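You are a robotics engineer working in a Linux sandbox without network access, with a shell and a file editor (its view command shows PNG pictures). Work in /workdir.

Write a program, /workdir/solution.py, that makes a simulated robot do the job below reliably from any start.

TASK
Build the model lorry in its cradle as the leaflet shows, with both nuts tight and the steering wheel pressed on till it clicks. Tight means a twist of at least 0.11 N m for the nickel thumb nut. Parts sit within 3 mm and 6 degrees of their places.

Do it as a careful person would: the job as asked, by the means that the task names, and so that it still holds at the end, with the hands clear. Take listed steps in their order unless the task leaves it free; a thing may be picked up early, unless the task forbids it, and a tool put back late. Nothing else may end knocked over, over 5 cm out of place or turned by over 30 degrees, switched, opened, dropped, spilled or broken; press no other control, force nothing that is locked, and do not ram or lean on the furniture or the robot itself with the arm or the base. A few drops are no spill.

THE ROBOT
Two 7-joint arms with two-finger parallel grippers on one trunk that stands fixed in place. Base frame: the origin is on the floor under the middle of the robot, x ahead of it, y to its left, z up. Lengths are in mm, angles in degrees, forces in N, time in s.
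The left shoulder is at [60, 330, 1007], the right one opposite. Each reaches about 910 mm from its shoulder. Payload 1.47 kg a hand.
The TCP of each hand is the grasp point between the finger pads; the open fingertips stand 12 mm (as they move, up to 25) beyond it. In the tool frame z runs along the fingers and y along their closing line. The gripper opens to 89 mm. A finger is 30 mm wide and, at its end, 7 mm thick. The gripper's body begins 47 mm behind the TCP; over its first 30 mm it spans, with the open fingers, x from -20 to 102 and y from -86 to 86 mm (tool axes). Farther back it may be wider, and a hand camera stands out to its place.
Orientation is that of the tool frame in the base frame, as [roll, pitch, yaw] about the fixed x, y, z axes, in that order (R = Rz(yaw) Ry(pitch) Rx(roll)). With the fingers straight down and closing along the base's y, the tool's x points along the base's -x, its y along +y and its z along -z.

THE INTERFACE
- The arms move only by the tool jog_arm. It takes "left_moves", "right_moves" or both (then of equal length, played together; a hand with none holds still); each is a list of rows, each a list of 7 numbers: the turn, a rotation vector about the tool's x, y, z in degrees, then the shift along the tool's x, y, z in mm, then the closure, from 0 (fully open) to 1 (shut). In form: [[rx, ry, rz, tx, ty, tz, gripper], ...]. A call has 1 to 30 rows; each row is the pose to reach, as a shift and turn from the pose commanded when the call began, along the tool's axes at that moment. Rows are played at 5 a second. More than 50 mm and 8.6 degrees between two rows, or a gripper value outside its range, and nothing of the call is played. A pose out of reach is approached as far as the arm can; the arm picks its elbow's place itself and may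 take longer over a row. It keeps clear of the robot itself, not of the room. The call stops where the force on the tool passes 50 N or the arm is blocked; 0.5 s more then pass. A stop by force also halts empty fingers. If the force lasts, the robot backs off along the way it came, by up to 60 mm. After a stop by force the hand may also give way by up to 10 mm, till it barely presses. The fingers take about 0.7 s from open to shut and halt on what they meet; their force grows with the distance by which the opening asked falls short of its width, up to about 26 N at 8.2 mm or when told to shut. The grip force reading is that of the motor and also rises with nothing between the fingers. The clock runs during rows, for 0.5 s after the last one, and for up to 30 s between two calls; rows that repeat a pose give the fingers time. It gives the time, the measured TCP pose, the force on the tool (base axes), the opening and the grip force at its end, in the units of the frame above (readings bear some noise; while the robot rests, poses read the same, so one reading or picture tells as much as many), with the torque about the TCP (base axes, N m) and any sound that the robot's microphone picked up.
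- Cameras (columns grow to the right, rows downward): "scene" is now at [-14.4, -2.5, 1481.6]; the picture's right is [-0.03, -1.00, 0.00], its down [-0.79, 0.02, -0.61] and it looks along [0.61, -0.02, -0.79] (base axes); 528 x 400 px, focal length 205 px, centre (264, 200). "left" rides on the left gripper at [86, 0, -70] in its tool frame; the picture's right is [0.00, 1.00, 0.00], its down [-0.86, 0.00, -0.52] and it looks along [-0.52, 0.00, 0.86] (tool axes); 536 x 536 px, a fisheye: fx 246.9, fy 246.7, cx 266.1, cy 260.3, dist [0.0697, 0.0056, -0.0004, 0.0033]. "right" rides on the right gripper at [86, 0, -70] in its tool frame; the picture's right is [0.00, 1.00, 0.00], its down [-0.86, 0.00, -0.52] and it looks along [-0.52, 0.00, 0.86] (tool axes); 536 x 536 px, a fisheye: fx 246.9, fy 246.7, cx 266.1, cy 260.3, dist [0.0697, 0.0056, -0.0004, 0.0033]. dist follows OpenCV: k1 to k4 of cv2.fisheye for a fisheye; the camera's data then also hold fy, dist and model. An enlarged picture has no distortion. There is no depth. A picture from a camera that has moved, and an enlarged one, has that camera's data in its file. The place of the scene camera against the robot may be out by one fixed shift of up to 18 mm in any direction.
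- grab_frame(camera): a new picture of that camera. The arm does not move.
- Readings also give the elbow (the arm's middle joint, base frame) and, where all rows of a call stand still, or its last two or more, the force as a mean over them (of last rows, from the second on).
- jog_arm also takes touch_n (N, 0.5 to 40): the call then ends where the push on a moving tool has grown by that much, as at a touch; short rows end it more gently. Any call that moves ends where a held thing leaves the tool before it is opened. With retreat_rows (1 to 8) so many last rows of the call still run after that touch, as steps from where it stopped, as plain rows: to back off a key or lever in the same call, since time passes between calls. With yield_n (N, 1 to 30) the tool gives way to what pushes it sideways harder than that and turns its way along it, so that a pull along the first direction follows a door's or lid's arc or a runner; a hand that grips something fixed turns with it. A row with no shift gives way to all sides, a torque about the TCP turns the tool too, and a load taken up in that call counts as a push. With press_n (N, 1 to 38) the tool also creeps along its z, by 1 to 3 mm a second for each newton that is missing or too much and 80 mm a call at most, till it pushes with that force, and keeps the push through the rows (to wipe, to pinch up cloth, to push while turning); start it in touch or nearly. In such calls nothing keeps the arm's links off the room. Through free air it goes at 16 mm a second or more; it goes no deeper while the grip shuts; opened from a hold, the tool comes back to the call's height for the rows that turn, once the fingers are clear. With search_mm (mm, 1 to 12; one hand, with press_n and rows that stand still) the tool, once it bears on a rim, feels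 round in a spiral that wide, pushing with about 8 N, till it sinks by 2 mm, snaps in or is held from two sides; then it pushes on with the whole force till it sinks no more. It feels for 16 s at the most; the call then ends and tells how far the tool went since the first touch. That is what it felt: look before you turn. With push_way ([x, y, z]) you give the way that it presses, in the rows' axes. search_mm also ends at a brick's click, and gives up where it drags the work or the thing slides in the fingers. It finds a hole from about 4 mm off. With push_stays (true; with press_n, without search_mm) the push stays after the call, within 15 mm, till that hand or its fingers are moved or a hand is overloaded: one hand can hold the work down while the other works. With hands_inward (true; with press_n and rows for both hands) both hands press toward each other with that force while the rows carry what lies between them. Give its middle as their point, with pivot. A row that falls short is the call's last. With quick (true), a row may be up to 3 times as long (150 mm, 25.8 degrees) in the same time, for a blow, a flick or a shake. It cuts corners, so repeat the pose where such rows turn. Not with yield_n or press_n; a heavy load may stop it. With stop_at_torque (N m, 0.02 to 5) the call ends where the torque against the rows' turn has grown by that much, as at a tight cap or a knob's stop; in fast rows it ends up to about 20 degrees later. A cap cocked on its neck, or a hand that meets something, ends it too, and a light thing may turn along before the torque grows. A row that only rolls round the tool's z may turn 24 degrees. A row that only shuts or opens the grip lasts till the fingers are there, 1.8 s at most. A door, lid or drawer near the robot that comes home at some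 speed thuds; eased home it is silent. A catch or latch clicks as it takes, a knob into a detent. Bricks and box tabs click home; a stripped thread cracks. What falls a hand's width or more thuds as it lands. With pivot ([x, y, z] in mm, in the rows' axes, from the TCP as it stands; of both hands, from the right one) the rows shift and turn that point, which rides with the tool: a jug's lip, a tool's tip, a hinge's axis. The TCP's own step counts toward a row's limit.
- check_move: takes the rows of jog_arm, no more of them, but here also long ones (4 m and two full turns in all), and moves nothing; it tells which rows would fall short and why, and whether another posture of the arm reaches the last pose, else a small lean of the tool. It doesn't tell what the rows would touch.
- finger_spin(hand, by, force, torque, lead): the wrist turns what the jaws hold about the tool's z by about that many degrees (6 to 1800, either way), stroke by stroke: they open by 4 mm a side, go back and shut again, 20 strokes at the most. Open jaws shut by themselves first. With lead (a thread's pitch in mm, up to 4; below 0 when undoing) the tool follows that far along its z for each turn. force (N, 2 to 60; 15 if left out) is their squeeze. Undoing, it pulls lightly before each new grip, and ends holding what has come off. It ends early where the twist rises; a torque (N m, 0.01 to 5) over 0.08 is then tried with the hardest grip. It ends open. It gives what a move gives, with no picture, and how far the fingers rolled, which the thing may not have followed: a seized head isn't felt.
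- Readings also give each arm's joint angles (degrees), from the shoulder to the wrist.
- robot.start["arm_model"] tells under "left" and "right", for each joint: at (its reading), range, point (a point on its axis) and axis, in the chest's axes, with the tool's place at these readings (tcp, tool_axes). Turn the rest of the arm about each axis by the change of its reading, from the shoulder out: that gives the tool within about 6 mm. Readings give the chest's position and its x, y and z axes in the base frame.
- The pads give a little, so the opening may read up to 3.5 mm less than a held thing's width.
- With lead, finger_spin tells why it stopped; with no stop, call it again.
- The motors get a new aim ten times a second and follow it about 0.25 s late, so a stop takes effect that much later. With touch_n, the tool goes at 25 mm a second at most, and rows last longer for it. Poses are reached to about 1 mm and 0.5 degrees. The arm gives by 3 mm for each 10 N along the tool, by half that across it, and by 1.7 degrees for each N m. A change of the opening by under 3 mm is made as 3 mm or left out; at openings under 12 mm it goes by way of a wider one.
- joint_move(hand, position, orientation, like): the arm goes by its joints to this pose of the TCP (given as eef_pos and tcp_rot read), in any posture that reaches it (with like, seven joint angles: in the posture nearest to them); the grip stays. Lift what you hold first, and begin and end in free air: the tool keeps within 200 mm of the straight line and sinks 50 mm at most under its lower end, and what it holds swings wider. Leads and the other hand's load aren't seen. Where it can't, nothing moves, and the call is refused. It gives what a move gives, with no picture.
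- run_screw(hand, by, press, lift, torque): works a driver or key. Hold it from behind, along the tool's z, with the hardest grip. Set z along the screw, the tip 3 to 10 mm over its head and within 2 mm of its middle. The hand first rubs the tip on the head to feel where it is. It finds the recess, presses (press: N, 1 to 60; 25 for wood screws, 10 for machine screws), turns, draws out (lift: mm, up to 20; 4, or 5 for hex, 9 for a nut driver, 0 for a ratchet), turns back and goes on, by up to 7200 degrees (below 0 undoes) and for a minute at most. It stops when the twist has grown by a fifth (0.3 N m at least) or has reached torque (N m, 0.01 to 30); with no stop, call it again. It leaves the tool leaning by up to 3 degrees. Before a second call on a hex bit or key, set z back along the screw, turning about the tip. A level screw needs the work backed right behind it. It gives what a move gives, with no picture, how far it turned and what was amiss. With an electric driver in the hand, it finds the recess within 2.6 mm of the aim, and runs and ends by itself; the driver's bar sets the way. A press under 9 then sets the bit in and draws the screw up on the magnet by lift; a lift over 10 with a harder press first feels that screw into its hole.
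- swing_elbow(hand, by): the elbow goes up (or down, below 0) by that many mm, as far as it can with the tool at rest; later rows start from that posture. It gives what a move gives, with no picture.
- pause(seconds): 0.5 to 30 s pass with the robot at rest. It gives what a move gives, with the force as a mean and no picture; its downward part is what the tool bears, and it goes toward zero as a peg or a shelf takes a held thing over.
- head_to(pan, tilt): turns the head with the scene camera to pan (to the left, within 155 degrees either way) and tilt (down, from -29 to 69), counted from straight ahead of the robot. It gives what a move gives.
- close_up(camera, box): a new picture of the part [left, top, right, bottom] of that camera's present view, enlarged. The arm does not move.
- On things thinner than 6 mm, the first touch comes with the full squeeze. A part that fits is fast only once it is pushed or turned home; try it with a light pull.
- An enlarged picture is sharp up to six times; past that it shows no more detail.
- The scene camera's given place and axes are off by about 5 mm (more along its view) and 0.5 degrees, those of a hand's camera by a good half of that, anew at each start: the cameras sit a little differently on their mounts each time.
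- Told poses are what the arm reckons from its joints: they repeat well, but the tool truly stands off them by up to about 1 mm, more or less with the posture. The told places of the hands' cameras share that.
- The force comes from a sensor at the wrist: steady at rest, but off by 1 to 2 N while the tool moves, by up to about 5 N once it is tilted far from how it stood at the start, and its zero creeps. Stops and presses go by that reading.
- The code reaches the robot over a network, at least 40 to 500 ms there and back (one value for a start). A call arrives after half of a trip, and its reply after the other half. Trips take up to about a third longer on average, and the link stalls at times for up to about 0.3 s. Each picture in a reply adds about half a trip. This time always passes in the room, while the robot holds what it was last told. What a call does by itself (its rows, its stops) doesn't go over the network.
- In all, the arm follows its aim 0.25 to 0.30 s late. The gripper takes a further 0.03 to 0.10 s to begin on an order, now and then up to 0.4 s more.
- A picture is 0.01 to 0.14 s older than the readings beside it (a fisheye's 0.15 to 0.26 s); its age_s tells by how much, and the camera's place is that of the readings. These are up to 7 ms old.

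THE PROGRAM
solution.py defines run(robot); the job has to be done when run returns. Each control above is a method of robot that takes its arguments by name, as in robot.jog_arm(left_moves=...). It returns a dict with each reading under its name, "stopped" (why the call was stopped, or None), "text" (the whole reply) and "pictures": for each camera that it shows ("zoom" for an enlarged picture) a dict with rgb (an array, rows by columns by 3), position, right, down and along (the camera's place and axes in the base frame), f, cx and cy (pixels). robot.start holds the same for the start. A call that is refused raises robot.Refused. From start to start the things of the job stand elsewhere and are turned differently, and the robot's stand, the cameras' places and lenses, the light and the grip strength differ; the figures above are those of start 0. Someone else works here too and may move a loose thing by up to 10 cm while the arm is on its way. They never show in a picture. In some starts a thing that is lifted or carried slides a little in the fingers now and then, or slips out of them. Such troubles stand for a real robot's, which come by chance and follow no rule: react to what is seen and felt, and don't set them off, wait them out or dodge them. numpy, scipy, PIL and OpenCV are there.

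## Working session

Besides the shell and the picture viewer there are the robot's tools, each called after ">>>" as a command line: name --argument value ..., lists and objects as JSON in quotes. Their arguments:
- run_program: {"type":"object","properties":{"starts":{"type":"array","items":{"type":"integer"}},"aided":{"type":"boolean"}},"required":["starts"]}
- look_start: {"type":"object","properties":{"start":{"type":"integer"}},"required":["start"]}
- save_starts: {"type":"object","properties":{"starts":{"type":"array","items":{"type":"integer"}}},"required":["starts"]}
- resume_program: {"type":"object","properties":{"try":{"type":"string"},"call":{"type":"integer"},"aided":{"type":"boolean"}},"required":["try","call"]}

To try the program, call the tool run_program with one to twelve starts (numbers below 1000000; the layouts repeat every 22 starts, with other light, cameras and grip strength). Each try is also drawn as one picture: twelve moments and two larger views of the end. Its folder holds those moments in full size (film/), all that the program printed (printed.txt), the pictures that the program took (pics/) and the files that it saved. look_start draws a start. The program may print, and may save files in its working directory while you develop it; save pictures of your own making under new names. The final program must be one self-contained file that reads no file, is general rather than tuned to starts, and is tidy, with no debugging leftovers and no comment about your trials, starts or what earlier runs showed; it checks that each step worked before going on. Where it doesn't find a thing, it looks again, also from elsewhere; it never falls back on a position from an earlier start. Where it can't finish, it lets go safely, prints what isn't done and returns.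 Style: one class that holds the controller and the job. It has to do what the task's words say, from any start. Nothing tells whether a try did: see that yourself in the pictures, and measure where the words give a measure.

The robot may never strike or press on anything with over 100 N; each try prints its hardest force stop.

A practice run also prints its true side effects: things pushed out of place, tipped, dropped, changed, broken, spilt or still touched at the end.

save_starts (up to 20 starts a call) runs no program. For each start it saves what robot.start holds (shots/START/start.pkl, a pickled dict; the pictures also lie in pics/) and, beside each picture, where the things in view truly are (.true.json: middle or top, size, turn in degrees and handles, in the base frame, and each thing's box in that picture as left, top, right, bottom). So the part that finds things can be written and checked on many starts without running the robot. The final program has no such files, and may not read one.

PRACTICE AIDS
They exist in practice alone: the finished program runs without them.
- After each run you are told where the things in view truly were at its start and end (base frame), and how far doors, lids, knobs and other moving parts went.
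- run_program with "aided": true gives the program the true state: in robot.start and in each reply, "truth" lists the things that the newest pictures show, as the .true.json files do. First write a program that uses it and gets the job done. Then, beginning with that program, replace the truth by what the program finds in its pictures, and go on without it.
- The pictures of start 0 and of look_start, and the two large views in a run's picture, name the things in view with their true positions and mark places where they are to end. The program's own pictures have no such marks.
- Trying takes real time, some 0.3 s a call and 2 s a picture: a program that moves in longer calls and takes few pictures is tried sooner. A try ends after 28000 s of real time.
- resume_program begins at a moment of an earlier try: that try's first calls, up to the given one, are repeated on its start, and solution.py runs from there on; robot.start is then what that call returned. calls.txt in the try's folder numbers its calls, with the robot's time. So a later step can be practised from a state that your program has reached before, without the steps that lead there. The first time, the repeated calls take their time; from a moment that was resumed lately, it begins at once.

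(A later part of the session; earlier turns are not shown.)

```bash
cd /workdir && sed -n 1,360p src/7_job.py
```

```text
    # ------------------------------------------------------------ planning

    def plan(self, thing, goals, start=None, roughly=False):
        """The best hand and hold to bring a thing from where it is (or from start) to one of the goals, or None."""
        kind, start = thing.kind, thing.pose if start is None else start
        if kind.holds is None:
            kind.holds = [holds for frame, width in kind.pinches for holds in holds_of(kind, frame, width)]
        choices = kind.holds + (slanted_holds(kind, start) if roughly else [])
        around, own = self.surroundings(thing), thinned(kind.shape.cloud, kind.middle)
        ends = (start @ kind.alike, combined(np.array(goals), kind.alike))
        clouds = [thinned(around[around[:, 2] > moved(T, own)[:, 2].min() - 25], moved(T, kind.middle))
                  for T in (start, np.mean(goals, axis=0))]
        clouds[0] -= 0.8 * UP  # the fingertips may come down close to what the thing lies on
        tilts = [[tilt_of(-poses[:, :3, :3] @ holds.turn[:3, 2]) for poses in ends] for holds in choices]
        bounds = [holds.costs.min() + sum(map(min, pair)) / 12 for holds, pair in zip(choices, tilts)]
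        best = None
        for number, hand in itertools.product(np.argsort(bounds), HANDS):
            limit = 30 if best is None else best.cost - 0.05
            usable = [np.flatnonzero(tilt < min(MOST_TILT, tilt.min() + 35)) for tilt in tilts[number]]
            if bounds[number] >= limit or not all(map(len, usable)):
                continue
            usable_ends = [poses[i] for poses, i in zip(ends, usable)]
            found = self.best_hold(hand, choices[number], usable_ends, [*clouds, own], limit)
            if found is not None:
                best, (goal, turn) = found, divmod(usable[1][found.target], len(kind.alike))
                vars(best).update(thing=thing, goals=goals, goal=goal, turn=kind.alike[turn], roughly=roughly)
        LOG('plan', kind.name, best and (best.hand, 'c%.1f w%d' % (best.cost, best.width), 'tip', moved(best.grip, (0, 0, tip_of(best.width))), angles_of(best.source @ best.grip), angles_of(goals[best.goal] @ best.turn @ best.grip), 'goal %d room %.1f' % (best.goal, best.room)))
        return best

    def best_hold(self, hand, holds, ends, clouds, limit):
        """Of holds that point one way, the best under a limit of cost for one of the poses at each end, or None."""
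        width, grips = holds.width, np.repeat([holds.turn], len(holds.places), axis=0)
        grips[:, :3, 3] = holds.places
        if any(stretch_of(self.shoulder[hand], poses @ grips[0]).min() > 720 for poses in ends):
            return None
        boxes, sides = hand_boxes(width, opening_for(width)), []
        for poses, cloud in zip(ends, clouds):
            tools = poses @ grips[:, None]
            room = np.minimum(3 * (lowest_of(tools, boxes) - self.level) - 1.5, 20)
            sides.append((tools, strain_of(self.shoulder[hand], tools), room, boxes, cloud))
        tools, strains = sides[0][:2]
        strains += abs(wrap(heading(tools[..., :3, 0]) - heading(self.tool(hand)[:3, 0]))) / 300
        for failed in self.failed_holds:
            strains += 2.0 * (np.linalg.norm((tools - failed) @ (20, 0, 20, 1), axis=-1) < 12)
        open_boxes = hand_boxes(opening_for(width), opening_for(width))
        sides.append((grips[:, None], 0, np.full((len(grips), 1), 3.5), open_boxes, clouds[2]))
        found = cheapest(holds.costs + 0.5 * (hand != self.busy_hand), sides, limit)
        if found is None:
            return None
        cost, hold, (source, target, _) = found
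        return SimpleNamespace(cost=cost, hand=hand, width=width, grip=grips[hold], source=ends[0][source],
                               target=target, room=clearance(tools[hold, source], boxes, clouds[0]),
                               shallow=holds.insets[hold] < 3)

    def free_spots(self, thing, near):
        """Places of the table with room for the thing, the handiest first."""
        room = cKDTree(self.surroundings(thing)[:, :2]).query(self.free_top[:, :2])[0] - thing.kind.size / 2
        reach = np.linalg.norm(self.free_top[:, :2] - self.shoulder[self.nearest_hand(near)][:2], axis=1)
        costs = np.linalg.norm(self.free_top - near, axis=1) + abs(reach - 500) - 4 * np.minimum(room, 65)
        spots = []
        for spot in self.free_top[np.argsort(costs)][room[np.argsort(costs)] > min(15, room.max() - 15)]:
            if len(spots) < 6 and all(np.linalg.norm(spot - other) > 70 for other in spots):
                spots.append(spot)
        return spots

    def plan_removal(self, thing, ways, spots):
        """A plan to put the thing on one of the spots, tilted in one of the ways and headed anyhow, or None."""
        poses = combined(turns(UP, range(0, 360, 45)), ways)
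        for spot in spots:
            plan = self.plan(thing, [over(spot, thing.kind, T, 4) for T in poses], roughly=True)
            if plan is not None:
                return plan
        return None

    def onward_cost(self, thing, start, routes):
        """The cost of bringing a thing from start to a goal of the first route that there is a hold for."""
        for number, goals in enumerate(routes):
            plan = self.plan(thing, goals, start)
            if plan is not None:
                return plan.cost + 5 * number
        return np.inf

    def plan_stopover(self, thing, routes):
        """A plan to put the thing on a free spot, or None.

        It is to stand there upright, or else lie there as it does now, so that another hold takes it on by one of
        the routes. Failing that, it is to be more upright than it is, or at least to lie in the open.
        """
        kind, spots = thing.kind, self.free_spots(thing, (thing.pose[:3, 3] + routes[0][0][:3, 3]) / 2)
        board, yaws = kind in BOARDS, np.arange(0, 1 if kind.spin is UP else kind.period, 45)
        for upright, spot in itertools.product((False,) if board else (True, False), spots):
            places = rests = stands = [flat(*spot, yaw) for yaw in yaws]
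            if not upright:
                places = [over(spot, kind, T, 4) for T in turns(UP, range(0, 180 if board else 360, 45)) @ thing.pose]
                rests = [over(spot, kind, levelled(kind, T), 0) for T in places]
            if self.plan(thing, places, roughly=True) is not None:
                onward = routes if upright or board else routes + [stands]
                costs = [self.onward_cost(thing, T, onward) for T in rests]
                places = [T for T, cost in zip(places, costs) if cost < min(costs) + 2]
                plan = self.plan(thing, places, roughly=True) if places else None
                if plan is not None:
                    return plan
        spots = spots[self.searches % 3:] or spots
        for tilt in () if board else np.arange(20, tilt_of(thing.pose[:3, 2]) - 24, 14):
            ways = np.concatenate([turns(axis, (tilt, -tilt)) for axis in (AHEAD, LEFT)])[:1 if kind.spin is UP else 4]
            plan = self.plan_removal(thing, ways, spots[:2])
            if plan is not None:
                return plan
        elsewhere = [spot for spot in spots if gap_between(flat(*spot), thing.pose)[0] > 50]
        return self.plan_removal(thing, thing.pose[None], elsewhere)

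    def plan_drag(self, thing):
        """A hand, its pose with the shut fingertips on top of a thing, and a shift towards the open; or None."""
        points, middle = moved(thing.pose, thing.kind.shape.cloud[::3]), moved(thing.pose, thing.kind.middle)
        around, spot = thinned(self.surroundings(thing), middle), self.free_spots(thing, middle)[0]
        obstacles = cKDTree(around[around[:, 2] > points[:, 2].min() + 2, :2])

        def merit(shift):
            gaps = np.minimum(obstacles.query(points[:, :2] + np.outer((0.3, 0.6, 1), shift[:2])[:, None])[0], 30)
            return gaps.mean() + gaps.min(1).mean() - radius_of(middle + shift - spot) / 20

        tops = [max(points[radius_of(points - point) < 4], key=lambda near: near[2])
                for point in points[::len(points) // 30 + 1]]
        ways = list(itertools.product(tops, range(0, 360, 30), (-40, -20, 0, 20, 40)))
        tools = np.array([[tool_pose(top + 2 * UP, yaw, lean) @ flat(15 * np.sign(lean), 0, -tip_of(0))]
                          for top, yaw, lean in ways])
        costs, boxes = np.array([radius_of(top - middle) / 8 for top, _, _ in ways]), hand_boxes(0, 0)
        for shift in sorted(45 * turns(UP, range(0, 360, 15))[:, :3, 0], key=merit)[:-6:-1]:
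            for hand in sorted(HANDS, key=lambda hand: hand != self.nearest_hand(middle)):
                room = np.full((len(ways), 1), 20.0)
                sides = [(poses, strain_of(self.shoulder[hand], poses) / 3, room.copy(), boxes, around)
                         for poses in (tools, flat(*shift / 2) @ tools, flat(*shift) @ tools)]
                found = cheapest(costs, sides, 30)
                if found is not None:
                    LOG('drag', hand, shift, found[0], ways[found[1]])
                    return hand, tools[found[1], 0], shift
        return None

    # ------------------------------------------------------------ looking closely

    def screens(self, near, *without):
        """The things round a pose that may hide what is being fitted."""
        return [(thing.kind.shape, thing.pose) for thing in self.things_but(self.held, *without)
                if gap_between(thing.pose, near)[0] < 180]

    def portrait(self, hand, thing):
        """An enlarged picture of a thing."""
        return self.picture(hand, moved(thing.pose, thing.kind.middle), min(thing.kind.size + 35, 190))

    def refit(self, thing, view):
        """Correct the place and heading of a loose thing; tells whether it is seen well enough for that."""
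        kind, screens = thing.kind, self.screens(thing.pose, thing)
        view = weighed(view, kind, self.things_but(thing))
        upright = tilt_of(thing.pose[:3, 2]) < 1
        turn, fits = 0 if upright and kind.spin is UP else 6, []
        places = (thing.pose, outline_match(view, view.evidence, kind.shape, thing.pose, 22)[1])
        guesses = [search(kind.shape, T @ flat(yaw=way), [view], (6, 6, 0, 0, 0, turn), screens, 0.8)[0]
                   for T in places for way in (HALF_TURN if upright and kind.period == 360 else (0,))]
        for T in (thing.pose, *guesses):
            T, _ = refine(kind.shape, T, [view], (2, 2, 0.3, 0, 0, turn / 2), screens, 0.35)
            T, score = refine(kind.shape, T, [view], (1, 1, 0.3, 0, 0, turn / 4), screens, 0.15)
            fits.append((T, score * (outline_match(view, view.evidence, kind.shape, T, 0)[0] + 0.3)))
        T, score = best_fit(fits)
        SHOW('refit ' + kind.name, view, [(kind.shape, T)], [f[1] for f in fits], T[:3, 3] - thing.pose[:3, 3], wrap(yaw_of(T) - yaw_of(thing.pose)))
        seen = score > (0.42 * kind.clarity if thing.untouched and kind not in BOARDS else 0.24)
        if seen:
            thing.pose = flat(z=thing.pose[2, 3] - T[2, 3]) @ T
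        return seen

    def look_in_hand(self, hand, view=None, doubt=False):
        """Correct where the held thing sits in the fingers, in case it has slid; tells whether it is seen there."""
        thing = self.held
        thing.pose = self.tool(hand) @ inverse(thing.grip)
        if view is None or thing.kind.size < 35:
            view = self.portrait(hand, thing)
        close, shape, before = seen_from(view, view.tool), thing.kind.shape, inverse(thing.grip)

        def amount(T):
            return visible_edges(shape, T, close, most=9000).weight.sum() + 1e-9

        def fit(reaches, play):
            T = before
            for reach in reaches:
                T, _ = search(shape, T, [close], reach, pitch=0.2 + reach[0] / 12)
            for grain in (0.2, 0.12):
                T, score = refine(shape, T, [close], (max(play, 0.5), 0.3, play, 0.05, play, 0.05), grain=grain)
            return T, score * np.sqrt(min(amount(T) / amount(before), 1))

        edge_on = thing.kind in BOARDS and thing.width < 3  # only the jaws' width tells much of it then
        T, score = fit([], 0.25)
        best = score
        LOG('   kept', round(score, 2))
        for margin, reaches, play in () if edge_on else SLIDES:
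            other, other_score = fit(reaches, play)
            merit = other_score - margin * (0.7 if doubt else 1)
            if merit > best and apparent_gap(shape, before, other, close) > 1:
                T, score, best = other, other_score, merit
                LOG('   apparent', round(apparent_gap(shape, before, T, close), 2), 'SLID')
        SHOW('hand ' + thing.kind.name, close, [(shape, T)], [score], (T - before)[:3, 3], turn_of(T @ thing.grip))
        seen = score > 0.25 and has_its_colour(close, thing.kind, T)
        if seen:
            thing.grip, thing.pose = inverse(T), view.tool @ T
        return seen or edge_on

    def guides_of(self, step):
        return [thing for kind in step.guides for thing in self.of_kind(kind) if thing.done or kind in (CRADLE, HOLDER)]

    def seat_pose(self, step, seat):
        return self.guides_of(step)[0].pose @ seat

    def goals_of(self, step):
        return [self.seat_pose(step, seat) for seat in step.seats]

    def look_at_lorry(self, step, views):
        """Correct the pose of the step's guides and of all that is built on them."""
        guides = self.guides_of(step)
        if step.kind is ROOF and self.held is None:  # once it is on, the roof hides the cab
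            guides += self.of_kind(BED, BONNET, RADIATOR)
        frame = guides[0].pose
        shape = merged([(thing.kind.shape, inverse(frame) @ thing.pose) for thing in guides])
        screens, rise = self.screens(frame, *guides), float(guides[0].kind is not HOLDER)
        T, _ = search(shape, frame, views, (3, 3, rise, 0, 0, 2), screens)
        T, _ = refine(shape, T, views, (1.5, 1.5, rise, 0, 0, 1), screens, 0.2)
        T, score = refine(shape, T, views, (1, 1, rise / 2, 0.1, 0.1, 0.5), screens, 0.12)
        SHOW('lorry', views[-1], [(shape, T)], score, (T - frame)[:3, 3], turn_of(T @ inverse(frame)), screens=screens)
        if score > 0.25:
            shift = flat(*T[:3, 3], yaw_of(T)) @ inverse(frame)
            for thing in self.things:
                if thing is guides[0] or (thing.seat is not None and RANK[thing.kind.name] > RANK[guides[0].kind.name]):
                    thing.pose = shift @ thing.pose

    def fit_on_seat(self, thing, goal, views):
        """Fit a thing at or a little over a goal; gives its pose and the score."""
        shape, screens, fits = thing.kind.shape, self.screens(goal, thing), []
        for guess in (goal, thing.pose, flat(z=3) @ goal, flat(z=6) @ goal):
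            T, _ = refine(shape, guess, views, (1.5, 1.5, 1.5, 1.5, 1.5, 1.5), screens, 0.3)
            fits.append(refine(shape, T, views, (1, 1, 1, 1, 1, 1), screens, 0.15))
        T, score = best_fit(fits[:1] + [(T, score - 0.03) for T, score in fits[1:]])
        SHOW('placed ' + thing.kind.name, views[-1], [(shape, T)], [f[1] for f in fits], screens=screens)
        return T, score

    def seen_on_seat(self, step, thing, seat, hand, height=0.0):
        """Look, in doubt from three places, whether a thing is that high over its seat; None if it is not seen."""
        kind, start, wide, close = thing.kind, self.tool(hand), [], []
        aside = (thing.pose if kind in BOARDS else start)[:3, 1] * (1, 1, 0)
        off_plane = aside @ (start @ CAMERA_MOUNT - thing.pose)[:3, 3]
        for side in np.array([0, 55, -75]) * np.copysign(1, off_plane):
            if side:
                self.travel(hand, self.raised_clear(hand, flat(*side * aside) @ start @ flat(-20)))
            wide.append(self.picture(hand, moved(thing.pose, kind.middle), 150))
            close.append(self.portrait(hand, thing) if kind.size < 35 else wide[-1])
            self.look_at_lorry(step, wide)
            goal = flat(z=height) @ self.seat_pose(step, seat)
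            T, score = self.fit_on_seat(thing, goal, close)
            edge_on = kind in BOARDS and abs(off_plane + side) < 35
            if score > SURE * kind.clarity and sits(kind, T, goal) and not edge_on:
                break
        if score < SEEN * kind.clarity:
            return None
        thing.pose = T
        return bool(sits(kind, T, goal))

    def settle(self, step, thing, seat):
        """Note that a thing is on its seat, and done unless it has to be fastened."""
        thing.pose = flat(*thing.pose[:2, 3], self.seat_pose(step, seat)[2, 3], yaw_of(thing.pose))
        thing.seat, thing.done = seat, not step.rest

    def inspect(self, steps):
        """Look whether the things of the steps that are not fastened still sit on their seats."""
        for step in steps:
            for thing in self.of_kind(step.kind):
                if thing.done and not step.rest:
                    hand, middle = self.nearest_hand(thing.pose[:3, 3]), moved(thing.pose, thing.kind.middle)
                    self.travel(hand, self.raised_clear(hand, tool_pose(middle + 75 * UP, self.bearing(hand, middle))))
                    if not self.seen_on_seat(step, thing, thing.seat, hand):
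                        self.forget(thing)
                        raise Setback("the %s has been knocked off its seat" % thing.kind.name)

    # ------------------------------------------------------------ picking and placing

    def approach(self, plan):
        """Look at the plan's thing from close by; gives the plan for the thing as it is seen there."""
        thing = plan.thing
        for _ in range(3):
            hand, aim = plan.hand, plan.source @ plan.grip
            post, opening = flat(*45 * way_out(aim)) @ aim, min(max(plan.width + 24, 50), FULL_OPENING)
            if plan.width < 3:
                aside = np.sign(aim[:3, 1] @ (self.shoulder[hand] - aim[:3, 3]))
                post, opening = flat(z=25) @ aim @ flat(-20, 60 * aside), opening_for(plan.width)
            self.failed_holds.append(aim)  # it stays listed if the arm does not get there
            self.travel(hand, self.raised_clear(hand, post, opening), opening)
            self.failed_holds.pop()
            if not self.refit(thing, self.portrait(hand, thing)):
                if self.in_holder(thing) and thing.untouched:
                    self.forget(thing, *filter(self.in_holder, self.things), *self.of_kind(HOLDER))
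                else:
                    self.forget(thing)
                raise Setback("the %s is not where it was" % thing.kind.name)
            plan = self.plan(thing, plan.goals, roughly=plan.roughly)
            if plan is None:
                raise Setback("no hold suits the " + thing.kind.name)
            if plan.hand == hand and np.less(gap_between(aim, plan.source @ plan.grip), (25, 25)).all():
                break
        return plan

    def pick(self, plan):
        """Take the plan's thing; gives the plan as it was carried out."""
        if plan.hand == self.busy_hand and abs(self.winding(plan.hand)) > 100:
            self.unwind(plan.hand)
        plan = self.approach(plan)
        thing, hand, aim = plan.thing, plan.hand, plan.source @ plan.grip
        lowest, way = lowest_of(aim, hand_boxes(plan.width, plan.width)), way_out(aim)
        lift = min(moved(thing.pose, thing.kind.shape.corners)[:, 2].max() + 8 - lowest, 45)
        opening = min(opening_for(plan.width) + np.clip(plan.room - 3, 0, 6), FULL_OPENING)
        self.travel(hand, flat(*lift * way) @ aim, opening)
        thing.untouched, self.likely_poses = False, [thing.pose, *plan.goals]
        arrived = self.follow(hand, [flat(*6 * way) @ aim], touch_n=3)
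        if arrived and plan.shallow:
            self.follow(hand, [flat(z=-4) @ aim], step=1, touch_n=1.5)
        elif arrived:
            self.follow(hand, [aim], step=3, touch_n=3)
        short = (self.tool(hand) - aim)[:3, 3]
        arrived = radius_of(short) < 3 and short[2] < (1.2 if plan.shallow else 3)
        if arrived:
            self.set_jaws(hand, max(plan.width - 10, 0))
        if not arrived or not max(plan.width - 4, 0.7) < self.width(hand) < plan.width + 2.5:
            self.set_jaws(hand, opening)
            self.follow(hand, [flat(*lift * way) @ aim])
            self.failed_holds.append(aim)
            self.forget(thing)
            raise Setback("the fingers %s the %s" % ("missed" if arrived else "met something beside", thing.kind.name))
        shift = (inverse(self.tool(hand)) @ plan.source - inverse(plan.grip))[:3, 3]
        LOG('grasp', shift, turn_of(inverse(self.tool(hand)) @ plan.source @ plan.grip), self.width(hand))
        thing.grip, thing.width, self.held = plan.grip @ flat(-shift[0], 0, -shift[2]), self.width(hand), thing
        return plan

    def load(self, hand):
        """The upward force and the tilting torque on a hand at rest."""
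        return np.r_[self.readings[hand + "_force"][2], self.readings[hand + "_ft_torque"][:2]]

    def descend(self, hand, height, unloaded):
        """Go straight down to a height, easing past light catches; gives the way that is left and the push there."""
        push = 0
        for turn in range(24):
            tool = self.tool(hand)
            if tool[2, 3] < height + 0.6:
                break
            if turn % 4 == 0:
                self.follow(hand, [flat(z=height - tool[2, 3]) @ tool], step=1, touch_n=2)
                continue
            self.play(hand, [flat(z=-1) @ tool] * 3)
            push, *torque = self.load(hand) - unloaded
            LOG('step', round(self.tool(hand)[2, 3] - height, 1), round(push, 1), np.round(torque, 2))
            if push > 3 or np.linalg.norm(torque) > 0.13:
                break
        return self.tool(hand)[2, 3] - height, push

    def lower(self, hand, goal):
        """Feel the way down to a pose, trying a step to each side where it catches; gives the way that is left."""
```

```bash
cd /workdir && sed -n 361,700p src/7_job.py
```

```text
        unloaded, offset = self.load(hand), (goal - self.tool(hand))[:2, 3]
        sides = sorted(itertools.product(range(-2, 3), repeat=2), key=lambda side: np.linalg.norm(side - offset))
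        here, tried, least = (0, 0), [], np.inf
        for _ in range(16):
            left, push = self.descend(hand, goal[2, 3], unloaded)
            if left < least - 0.7:
                least, tried = left, []
            tried.append(here)
            untried = [side for side in sides[:4 if least < 2 else 7] if side not in tried]
            if left < 0.9 or not untried:
                break
            self.play(hand, [flat(*np.subtract(untried[0], here), 1 + max(push, 0) / 2.5) @ self.tool(hand)] * 2)
            here = untried[0]
            LOG('side', here, round(left, 1))
        return left

    def release(self, hand, clear, wider=0):
        """Open the jaws a little, or as much wider as there is room for, and draw the hand up."""
        thing, tool, opening = self.held, self.tool(hand), opening_for(self.width(hand))
        thing.pose, self.held = tool @ inverse(thing.grip), None
        floor = min(self.level + 1, lowest_of(tool, hand_boxes(opening, opening))) - 0.3
        for extra in range(wider, 0, -6):
            boxes = hand_boxes(opening, opening + extra)
            if lowest_of(tool, boxes) > floor and clearance(tool, boxes, self.surroundings(thing)) > 3:
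                opening += extra
                break
        self.set_jaws(hand, opening)
        self.follow(hand, [flat(*clear * way_out(tool)) @ self.tool(hand)])

    def set_down(self, hand, place, height=18):
        """Put the held thing on the table by touch, from a height; unless it stands upright, it must be found anew."""
        thing = self.held
        self.travel(hand, flat(z=height) @ place @ thing.grip)
        self.descend(hand, (place @ thing.grip)[2, 3] - 14, self.load(hand))
        self.release(hand, 35, 24)
        if tilt_of(thing.pose[:3, 2]) < 3 and abs(thing.pose[2, 3] - self.level) < 3 and thing.kind not in BOARDS:
            thing.pose = flat(*thing.pose[:2, 3], self.level, yaw_of(thing.pose))
        else:
            self.forget(thing)

    def put_aside(self, hand):
        """Put the held thing down on a free spot, tilted as it is."""
        thing, tool = self.held, self.tool(hand)
        tools = []
        for spot in self.free_spots(thing, tool[:3, 3]):
            swung = flat(yaw=self.bearing(hand, spot) - self.bearing(hand, tool[:3, 3])) @ tool
            place = swung @ inverse(thing.grip)
            lowest = min(moved(place, thing.kind.shape.corners)[:, 2].min(), lowest_of(swung, self.bulk(hand, 0)[:-1]))
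            tools.append(flat(*spot - np.r_[moved(place, thing.kind.middle)[:2], lowest]) @ swung)
        tool = min(tools, key=lambda tool: strain_of(self.shoulder[hand], tool) > 9)
        self.set_down(hand, self.within_reach(hand, tool) @ inverse(thing.grip), 18 + thing.kind.size / 4)

    def insert(self, step, plan, seat, doubt):
        """Bring the held thing over its seat by sight and lower it there; gives the way that is left."""
        hand, thing = plan.hand, self.held

        def aim(height):
            return flat(z=height) @ self.seat_pose(step, seat) @ plan.turn @ thing.grip

        def look():
            middle = moved(self.seat_pose(step, seat), thing.kind.middle) + step.entry / 2 * UP
            views.append(self.picture(hand, middle, 160))
            if not self.look_in_hand(hand, views[-1], doubt=doubt):
                raise Setback("the %s is not seen in the fingers" % thing.kind.name)
            views[-1].screens.append((thing.kind.shape, thing.pose))
            self.look_at_lorry(step, views)
            LOG('error', (aim(0) - views[-1].tool)[:2, 3], turn_of(aim(0) @ inverse(views[-1].tool)))

        views = []
        back = -45 * direction(yaw_of(aim(0)))
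        self.travel(hand, self.raised_clear(hand, flat(*back) @ aim(step.entry + 5)))
        look()
        self.travel(hand, aim(step.entry + 5))
        for _ in range(3):
            look()
            self.follow(hand, [aim(step.entry + 3)])
            if np.less(gap_between(aim(step.entry + 4), views[-1].tool), (3.5, 2)).all():
                break
        if abs(aim(0) - self.tool(hand))[:2, 3].max() > 0.6:
            self.follow(hand, [aim(step.entry + 3)])
        LOG('hover', (aim(0) - self.tool(hand))[:2, 3], turn_of(aim(0) @ inverse(self.tool(hand))))
        CHECK(locals())
        left = self.lower(hand, aim(step.rest + 0.3))
        LOG('down', round(left, 1), (self.tool(hand) - aim(0))[:3, 3])
        return left

    def fit_in(self, step, plan, seat):
        """Get the held thing onto its seat, or at least well into what guides it there."""
        for attempt in range(3):
            left = self.insert(step, plan, seat, attempt > 0)
            if left < 2 or (attempt == 2 and left < min(step.entry - 4, 7)):
                return
            self.follow(plan.hand, [flat(z=step.entry + 5) @ self.tool(plan.hand)])
        raise Setback("the %s does not go onto its seat" % plan.thing.kind.name)

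    def place(self, step, plan, seat):
        """Put the held thing on its seat, let go and look whether it sits."""
        hand, thing = plan.hand, self.held
        self.fit_in(step, plan, seat)
        self.release(hand, step.entry + 15)
        seen = self.seen_on_seat(step, thing, seat, hand, step.rest)
        if seen is None:
            self.forget(thing)
        if not seen:
            raise Setback("the %s is not home" % thing.kind.name)
        self.settle(step, thing, seat)

    def holder_steps(self, board):
        """Steps that stand a board in a free slot of the holder: upright or, if it is not in one yet, on its end."""
        if board.kind not in BOARDS or not self.of_kind(HOLDER):
            return []
        holder, length = self.of_kind(HOLDER)[0], board.kind.shape.corners[:, 0].max()
        others = self.cloud(board, holder)
        slots = [flat(0, y, 4) for _, y in BOARDS_IN_HOLDER
                 if np.linalg.norm(others - moved(holder.pose, (0, y, 12)), axis=1).min() > 12]
        standing = abs(board.pose[2, 1]) < 0.2 and self.in_holder(board)
        ways = [np.eye(4)] if standing else [np.eye(4), pose((-14, 0, length), 90 * LEFT)]
        return [make_step(board.kind, (HOLDER,), [slot @ way for slot in slots], 8) for way in ways if slots]

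    def stand_in_holder(self, board):
        """Stand a board in the holder, from where its faces can be taken; tells whether there was a way to."""
        for step in self.holder_steps(board):
            plan = self.plan(board, self.goals_of(step))
            if plan is not None:
                plan = self.pick(plan)
                self.fit_in(step, plan, step.seats[plan.goal])
                self.release(plan.hand, 40)
                self.forget(board)
                return True
        return False

    # ------------------------------------------------------------ fastening

    def press_on(self, step, wheel):
        """Press the steering wheel that stands on its column down with the fingertips till it clicks."""
        hand = self.nearest_hand(wheel.pose[:3, 3])
        bearing = self.bearing(hand, wheel.pose[:3, 3])
        yaw = bearing + wrap(yaw_of(self.cradle.pose) + 90 - bearing, 180)

        def aim(height):
            return tool_pose(moved(self.seat_pose(step, wheel.seat), (0, 0, 9 + tip_of(7) + height)), yaw)

        self.travel(hand, aim(25), 7)
        self.look_at_lorry(step, [self.picture(hand, wheel.pose[:3, 3], 150)])
        self.follow(hand, [aim(9)], touch_n=3)
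        touched, clicked = not self.follow(hand, [aim(-2)], step=1, touch_n=2), False
        LOG('touch', (self.tool(hand) - aim(0))[:3, 3])
        for force in (16, 24, 32):
            if touched and not clicked:
                self.play(hand, [self.tool(hand)] * 10, press_n=force)
                LOG('press', force, self.readings.get("heard"), (self.tool(hand) - aim(0))[:3, 3])
                clicked = "snap" in self.readings["heard"]
        self.follow(hand, [flat(z=20) @ self.tool(hand), aim(30)])
        self.set_jaws(hand, 30)
        if clicked:
            self.look_at_lorry(step, [self.picture(hand, wheel.pose[:3, 3], 150)])
        elif not (touched and self.seen_on_seat(step, wheel, wheel.seat, hand, -1)):
            self.forget(wheel)
            raise Setback("the steering wheel does not click home")
        wheel.done = True

    def roll(self, hand, angle, opening, step=22.0, sink=0, **options):
        """Set the jaws, then turn the hand about its own axis; tells whether it went all the way."""
        self.opening[hand] = opening
        rows = [[0, 0, float(turn), 0, 0, sink * (turn != 0), 1 - opening / FULL_OPENING]
                for turn in np.linspace(0, angle, int(abs(angle) / step) + 2).tolist()]
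        return not self.call("jog_arm", **{hand + "_moves": rows}, **options)["stopped"]

    def screw_down(self, step, nut):
        """Run a nut that stands on its stud down stroke by stroke, and turn it on till it resists a test twist."""
        hand = min(HANDS, key=lambda hand: stretch_of(self.shoulder[hand], tool_pose(nut.pose[:3, 3], 0)))

        def aim(height, yaw):
            return tool_pose(self.seat_pose(step, nut.seat)[:3, 3] + (tip_of(20) + height) * UP, yaw)

        def stroke(angle, height, **options):
            self.roll(hand, -140 - SENSE[hand] * self.joints(hand)[6], 25)
            self.follow(hand, [aim(floor + height, yaw_of(self.tool(hand)))])
            return self.roll(hand, angle, 0, **options)

        yaw = self.bearing(hand, nut.pose[:3, 3]) + 130
        self.travel(hand, aim(27, yaw), 26)
        self.look_at_lorry(step, [self.picture(hand, nut.pose[:3, 3], 150)])
        self.follow(hand, [aim(22, yaw)])
        if not self.follow(hand, [aim(3, yaw)], step=3, touch_n=3):
            raise Setback("the fingers met something beside a nut")
        self.follow(hand, [aim(-2, yaw)], step=1, touch_n=2)
        floor, tight = (self.tool(hand) - aim(0, yaw))[2, 3], False
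        LOG('floor', floor)
        self.follow(hand, [aim(floor + 2, yaw)])
        for _ in range(14):
            if not stroke(280, 2, sink=1, stop_at_torque=0.06):
                stroke(60, 1, step=3, stop_at_torque=FIRM_TWIST)
                tight = not stroke(45, 1, step=3, stop_at_torque=TEST_TWIST)
            if tight or self.width(hand) < 15:
                break
        self.set_jaws(hand, 25)
        self.follow(hand, [flat(z=25) @ self.tool(hand)])
        seen = self.seen_on_seat(step, nut, nut.seat, hand, 0 if tight else step.rest - 3)
        if tight and seen is not False:
            self.settle(step, nut, nut.seat)
            nut.done = True
        elif not tight and not seen:
            nut.seat = None
            if seen is None:
                self.forget(nut)
            raise Setback("a nut does not take the thread")

    # ------------------------------------------------------------ the job

    def retrieve(self, step, seats):
        """Find a missing thing of a step. It may have fallen onto its seat, or have knocked something off."""
        thing, number = self.look_for(step.kind), RANK[step.kind.name]
        for seat in seats:
            if sits(step.kind, thing.pose, flat(z=step.rest) @ self.seat_pose(step, seat)):
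                return self.settle(step, thing, seat)
        return self.inspect(LEAFLET[max(number - 2, 0):number])

    def drag_out(self, thing):
        """Draw a thing that no hold suits towards the open; it has to be found anew."""
        found = self.plan_drag(thing)
        if found is not None:
            hand, tool, shift = found
            self.travel(hand, flat(z=15) @ tool, 0)
            if not self.follow(hand, [flat(z=-6) @ tool], step=1.5, touch_n=2):
                self.follow(hand, [flat(*shift) @ self.tool(hand)], step=4, press_n=3, push_way=(-tool[2, :3]).tolist())
            self.follow(hand, [flat(z=25) @ self.tool(hand)])
        self.forget(thing)
        if found is None:
            raise Setback("no hold suits the " + thing.kind.name)

    def carry_out(self, plan, thing):
        """Take a thing to the free spot that a plan names; with no plan, drag it some way."""
        if plan is None:
            return self.drag_out(thing)
        plan = self.pick(plan)
        return self.set_down(plan.hand, plan.goals[plan.goal] @ plan.turn)

    def in_the_way(self, thing):
        """Whether a thing has fallen onto the cradle."""
        return thing.seat is None and not thing.untouched and overlap(thing, self.cradle) > 0.3

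    def advance(self):
        """Do the next thing that the leaflet needs."""
        step = next(step for step in LEAFLET if self.undone(step))
        kind = step.kind
        if self.held is not None:
            return self.put_aside(self.busy_hand)
        for thing in self.things:
            if thing.seat is not None and not thing.done:
                return (self.screw_down if kind is NUT else self.press_on)(step, thing)
            if thing.kind is not kind and self.in_the_way(thing):
                spots = self.free_spots(thing, thing.pose[:3, 3])
                return self.carry_out(self.plan_removal(thing, thing.pose[None], spots), thing)
        loose = [thing for thing in self.of_kind(kind) if thing.seat is None]
        seats = [seat for seat in step.seats if not any(seat is thing.seat for thing in self.things)]
        goals = [self.seat_pose(step, seat) for seat in seats]
        if kind in BOARDS and not loose and self.missing(HOLDER) and self.searches % 3 < 2:
            return self.look_for(HOLDER)
        if self.missing(kind) and (self.last_seen is not None or not loose):
            return self.retrieve(step, seats)
        loose = [thing for thing in loose if self.in_the_way(thing)] or sorted(loose, key=lambda thing: thing.untouched)
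        plans = list(filter(None, (self.plan(thing, goals) for thing in loose)))
        if plans:
            plan = self.pick(min(plans, key=lambda plan: (not plan.thing.untouched, plan.cost)))
            return self.place(step, plan, seats[plan.goal])
        if kind in BOARDS and self.missing(HOLDER):
            return self.look_for(HOLDER)
        if not any(map(self.stand_in_holder, loose)):
            plans = (self.plan_stopover(thing, [goals, *map(self.goals_of, self.holder_steps(thing))])
                     for thing in loose)
            self.carry_out(next(filter(None, plans), None), loose[0])
        return None

    def recover(self):
        """After a setback: put down what is still held, and get the hand up."""
        hand = self.busy_hand
        if hand is None:
            return
        for _ in range(3):
            try:
                self.follow(hand, [self.within_reach(hand, flat(z=30) @ self.tool(hand))])
                if self.held is not None:
                    self.put_aside(hand)
                return
            except TROUBLES as trouble:
                print("Setback: %s." % trouble)
                LOG('SETBACK', trouble)

    def undone(self, step):
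        """How many of a step's things are still to be fitted."""
        return len(step.seats) - sum(thing.done for thing in self.of_kind(step.kind))

    def persist(self, action, finished, tries):
        """Repeat an action till it is finished, recovering from setbacks."""
        for _ in range(tries):
            if finished():
                return
            CHECK()
            try:
                action()
            except TROUBLES as trouble:
                print("Setback: %s." % trouble)
                LOG('SETBACK', trouble)
                self.recover()
        if not finished():
            raise Setback("too many setbacks")

    def build(self):
        self.persist(self.survey, lambda: len(self.free_top), 3)
        for number, step in enumerate(LEAFLET, 1):
            self.persist(self.advance, lambda: not any(map(self.undone, LEAFLET[:number])), 8 * len(step.seats) + 16)

    def withdraw(self):
        """Let go of what is held, and take the hands away."""
        try:
            self.recover()
            if self.busy_hand is not None:
                self.park(self.busy_hand)
        except TROUBLES as trouble:
            print("The hands could not be cleared: %s." % trouble)

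    def run(self):
        try:
            self.build()
        except Setback as setback:
            print("Giving up: %s." % setback)
        self.withdraw()
        left = ["%d x %s" % (self.undone(step), step.kind.name) for step in LEAFLET if self.undone(step)]
        print("Not done: %s." % ", ".join(left) if left else "The lorry is built.")
        LOG('FINISHED', left)


def run(robot):
    LorryBuilder(robot).run()
```

```bash
cd /workdir && ls runs | tail -30; ls runs/064* | head -40
```

```text
062_start205
062_start206
062_start207
062_start208
062_start209
062_start210
063_start204
063_start211
063_start212
063_start213
063_start214
063_start215
063_start216
063_start217
063_start218
063_start219
063_start220
063_start221
064_start222
064_start223
064_start224
064_start225
064_start226
064_start227
064_start228
064_start229
064_start230
064_start231
064_start232
064_start233
runs/064_start222:
calls.txt
dbg
film
film.png
log.txt
pics
printed.txt
solution.py
state_000.pkl
state_063.pkl
state_078.pkl
state_088.pkl
state_106.pkl
state_121.pkl
state_136.pkl
state_142.pkl
state_157.pkl
state_164.pkl
state_179.pkl
state_183.pkl
state_199.pkl
state_203.pkl
state_216.pkl
state_231.pkl
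state_248.pkl
state_256.pkl
state_298.pkl
state_316.pkl
state_324.pkl
state_366.pkl
state_382.pkl
state_395.pkl
state_410.pkl
state_431.pkl
state_444.pkl
state_468.pkl
state_481.pkl
state_505.pkl
state_520.pkl
```

```bash
cd /workdir && cat dev/ev.py | head -40; python3 dev/ev.py 064_start232 500 600 | cut -c1-220 | head -70
```

```text
import sys,glob,re
# events of a run in short
run=min(glob.glob('/workdir/runs/%s*'%sys.argv[1]),key=len); lo=int(sys.argv[2]) if len(sys.argv)>2 else 0; hi=int(sys.argv[3]) if len(sys.argv)>3 else 1e9
n=0; last=None; rep=0
for l in open(run+'/log.txt'):
    m=re.match(r'(\d+) \d+/\d+ ',l)
    if m:
        n=int(m[1])
        if lo<=n<=hi and 'out of reach' in l: print(n,'REACH',l.split('arm can')[1][4:90])
        if lo<=n<=hi and 'joint' in l[:25]: print(n,'joint_move')
        continue
    l=re.sub(r'\s+',' ',l.replace('array','').replace("'",'')).strip().replace('[ ','[').replace(' ]',']').replace(' ,',',').replace('. ',' ').replace('.,',',').replace('.]',']').replace('([','[').replace('])',']')
    if not lo<=n<=hi or l.startswith(('lorry','error','hover','step','side (','truth in','hand ','floor')) or (l.startswith('apparent') and 'SLID' not in l): continue
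    if l.startswith('plan'):
        if last: rep+=1
        last=(n,l); continue
    if last: print(last[0],last[1][:150],'(+%d)'%rep if rep else ''); last=None; rep=0
    if l.startswith('placed'): l=re.sub(r'\[[^\]]*\] \[[^\]]*\] (?=\S+ \S+$)','',l)
    if l.startswith(('grasp','down')): l=l[:l.index(']')+1] if l.startswith('grasp') else ' '.join(l.split()[:2])
    print(n,l[:170])
501 search end board [[689.14, -42.11, 804.44]]
507 REACH row 1'}

507 unwinding [96 -12 -64 104 -11 81 9]
508 joint_move
516 locate end board 1.01 [689.76 -42.23 796.04] 90.0
516 sits [-31.96 -48.23 1.56] [-86.72 28.36 -28.36] aside 43.9 rise 2.5
516 sits [-31.96 56.07 1.56] [-86.72 28.36 -28.36] aside 71.4 rise 2.5
516 plan end board (left, c23.6 w41, tip, [-0, -9.09, 13.79], [100.74, -40, 0], [-43.04, 50, 0], goal 1 room 1.8) 
521 refit end board [0.89 0.89 0.89] [-0.74 1.05 -0.09] -0.44
521 plan end board (left, c22.8 w41, tip, [-0, -9.09, 13.79], [100.3, -40, 0], [-43.04, 50, 0], goal 1 room 1.8) 
527 grasp [-0.75 -0.43 -1.05]
530 SETBACK the end board slipped out of the fingers
533 search end board [[573.65, -56.89, 750.08]]
544 locate end board 0.68 [576.23 -55.16 747.59] 89.68
544 sits [62.89 -125.06 -46.97] [-88.71 14.67 12.44] aside 127.8 rise -40.2
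544 sits [62.89 -20.76 -46.97] [-88.71 14.67 12.44] aside 63.6 rise -40.2
544 plan end board None (+14)
544 drag right [-45 0 0] 2.8230075118011513 ([557.29, -54.49, 744.47], 330, 0)
552 search end board [[574.75, -57.63, 750.33], [637.63, -78.91, 787.34]]
561 locate end board 0.67 [576.2 -54.97 747.72] 89.89
561 sits [62.83 -125.23 -46.78] [-88.91 14.86 12.9] aside 127.9 rise -39.9
561 sits [62.83 -20.93 -46.78] [-88.91 14.86 12.9] aside 63.5 rise -39.9
561 plan end board None (+13)
561 drag right [-45 0 0] 2.806824728398611 ([557.25, -54.34, 744.56], 330, 0)
569 search end board [[573.72, -57.28, 750.33], [638.18, -77.36, 766.11]]
578 locate end board 0.71 [576.03 -55.23 747.23] 89.96
578 sits [63.09 -125.17 -47.26] [-88.97 14.84 12.59] aside 128.0 rise -40.5
578 sits [63.09 -20.87 -47.26] [-88.97 14.84 12.59] aside 63.8 rise -40.5
578 plan end board None (+12)
578 drag right [-45 0 0] 2.801494570227374 ([557.08, -54.55, 744.13], 330, 0)
586 search end board [[573.05, -57.05, 750.33], [640.47, -83.03, 792.26]]
595 locate end board 0.77 [575.52 -54.96 747.62] 89.5
595 sits [63.31 -125.73 -46.98] [-88.55 14.62 12.95] aside 128.6 rise -40.2
595 sits [63.31 -21.43 -46.98] [-88.55 14.62 12.95] aside 64.0 rise -40.2
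595 plan end board None (+14)
595 drag right [-45 0 0] 2.7522283684235287 ([556.59, -54.39, 744.39], 330, 0)
```

```bash
cd /workdir && sed -n 540,565p runs/064_start232/calls.txt | cut -c1-250; ls runs/064_start232/state_5*; cat dev/pic.py | head -30
```

```text
540 1132.8 s jog_arm
541 1137.5 s jog_arm
542 1137.5 s close_up
543 1138.6 s jog_arm
544 1143.2 s jog_arm
545 1143.3 s close_up
546 1174.4 s jog_arm
547 1181.0 s jog_arm
548 1184.1 s jog_arm
549 1187.3 s jog_arm
550 1188.3 s jog_arm
551 1189.3 s jog_arm
552 1192.4 s jog_arm
553 1192.5 s close_up
554 1193.7 s jog_arm
555 1199.0 s jog_arm
556 1199.0 s close_up
557 1200.1 s jog_arm
558 1204.7 s jog_arm
559 1204.8 s close_up
560 1205.9 s jog_arm
561 1210.5 s jog_arm
562 1210.6 s close_up
563 1241.6 s jog_arm
564 1245.0 s jog_arm
565 1247.9 s jog_arm
runs/064_start232/state_517.pkl
runs/064_start232/state_531.pkl
runs/064_start232/state_545.pkl
runs/064_start232/state_550.pkl
runs/064_start232/state_562.pkl
runs/064_start232/state_567.pkl
runs/064_start232/state_579.pkl
runs/064_start232/state_584.pkl
runs/064_start232/state_596.pkl
import sys,glob,re,cv2,numpy as np
# pic.py SCALE RUN:CALL[:word] ... -> m1.png, packed in rows of three tiles (call numbers as ev.py prints them)
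tiles=[]
for a in sys.argv[2:]:
    r,n,*w=a.split(':'); run=min(glob.glob('/workdir/runs/%s*'%r),key=len)
    fs=[f for k in (1,0,2,3) for f in sorted(glob.glob(run+'/dbg/%03d_*%s*.jpg'%(int(n)+k,w[0] if w else '')))][:1]
    if not fs: print('none for',a); continue
    im=cv2.imread(fs[0]); tiles+=[im[:,i:i+536] for i in range(0,im.shape[1],536)]
c=3 if len(tiles)<10 else 4
tiles+=[np.zeros_like(tiles[0])]*(-len(tiles)%c)
s=float(sys.argv[1]); cv2.imwrite('/workdir/m1.png',cv2.resize(np.vstack([np.hstack(tiles[i:i+c]) for i in range(0,len(tiles),c)]),None,fx=s,fy=s,interpolation=cv2.INTER_AREA))
```

```bash
cd /workdir && python3 dev/pic.py 0.8 064_start232:544 064_start232:595; grep -E "^(54[5-9]|55[01]) " runs/064_start232/log.txt | cut -c1-420
```

```text
546 1059/1174 jog_a r 2  [573.4, -57.3, 851.9] [179.7, -0.2, 131.2] w 88.8 F [-0.1, 0.5, -0.5] [11, 29, 20, 99, -11, 54, -96]  
547 1061/1181 jog_a r 27  [557.6, -55.2, 784.9] [179.8, 0.0, -29.9] w 0.0 F [0.1, 0.7, -0.2] [34, 32, -6, 104, 4, 44, 56]  
548 1062/1184 jog_a r 15 {'touch_n': 2} [557.6, -55.4, 771.4] [179.9, -0.1, -29.9] w 0.0 F [-0.1, 0.3, 0.4] [34, 34, -6, 104, 5, 42, 56] stopped in row 13 (right hand): the force on the tool changed by as mu 
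549 1063/1187 jog_a r 13 {'press_n': 3, 'push_way': [-0.0, -1.2246467991473532e-16, 1.0]} [513.6, -55.3, 764.6] [180.0, -0.1, -29.9] w 0.0 F [2.4, 0.5, 3.5] [37, 29, -6, 114, 4, 37, 58]  
550 1064/1188 jog_a r 2  [512.3, -55.0, 787.3] [179.9, -0.1, -29.9] w 0.0 F [0.1, 0.4, -0.6] [37, 26, -6, 114, 4, 40, 59]  
551 1064/1189 jog_a r 2  [512.5, -54.9, 787.2] [179.9, -0.1, -29.9] w 0.0 F [0.0, 0.3, -0.7] [37, 26, -6, 114, 4, 40, 59]  
```

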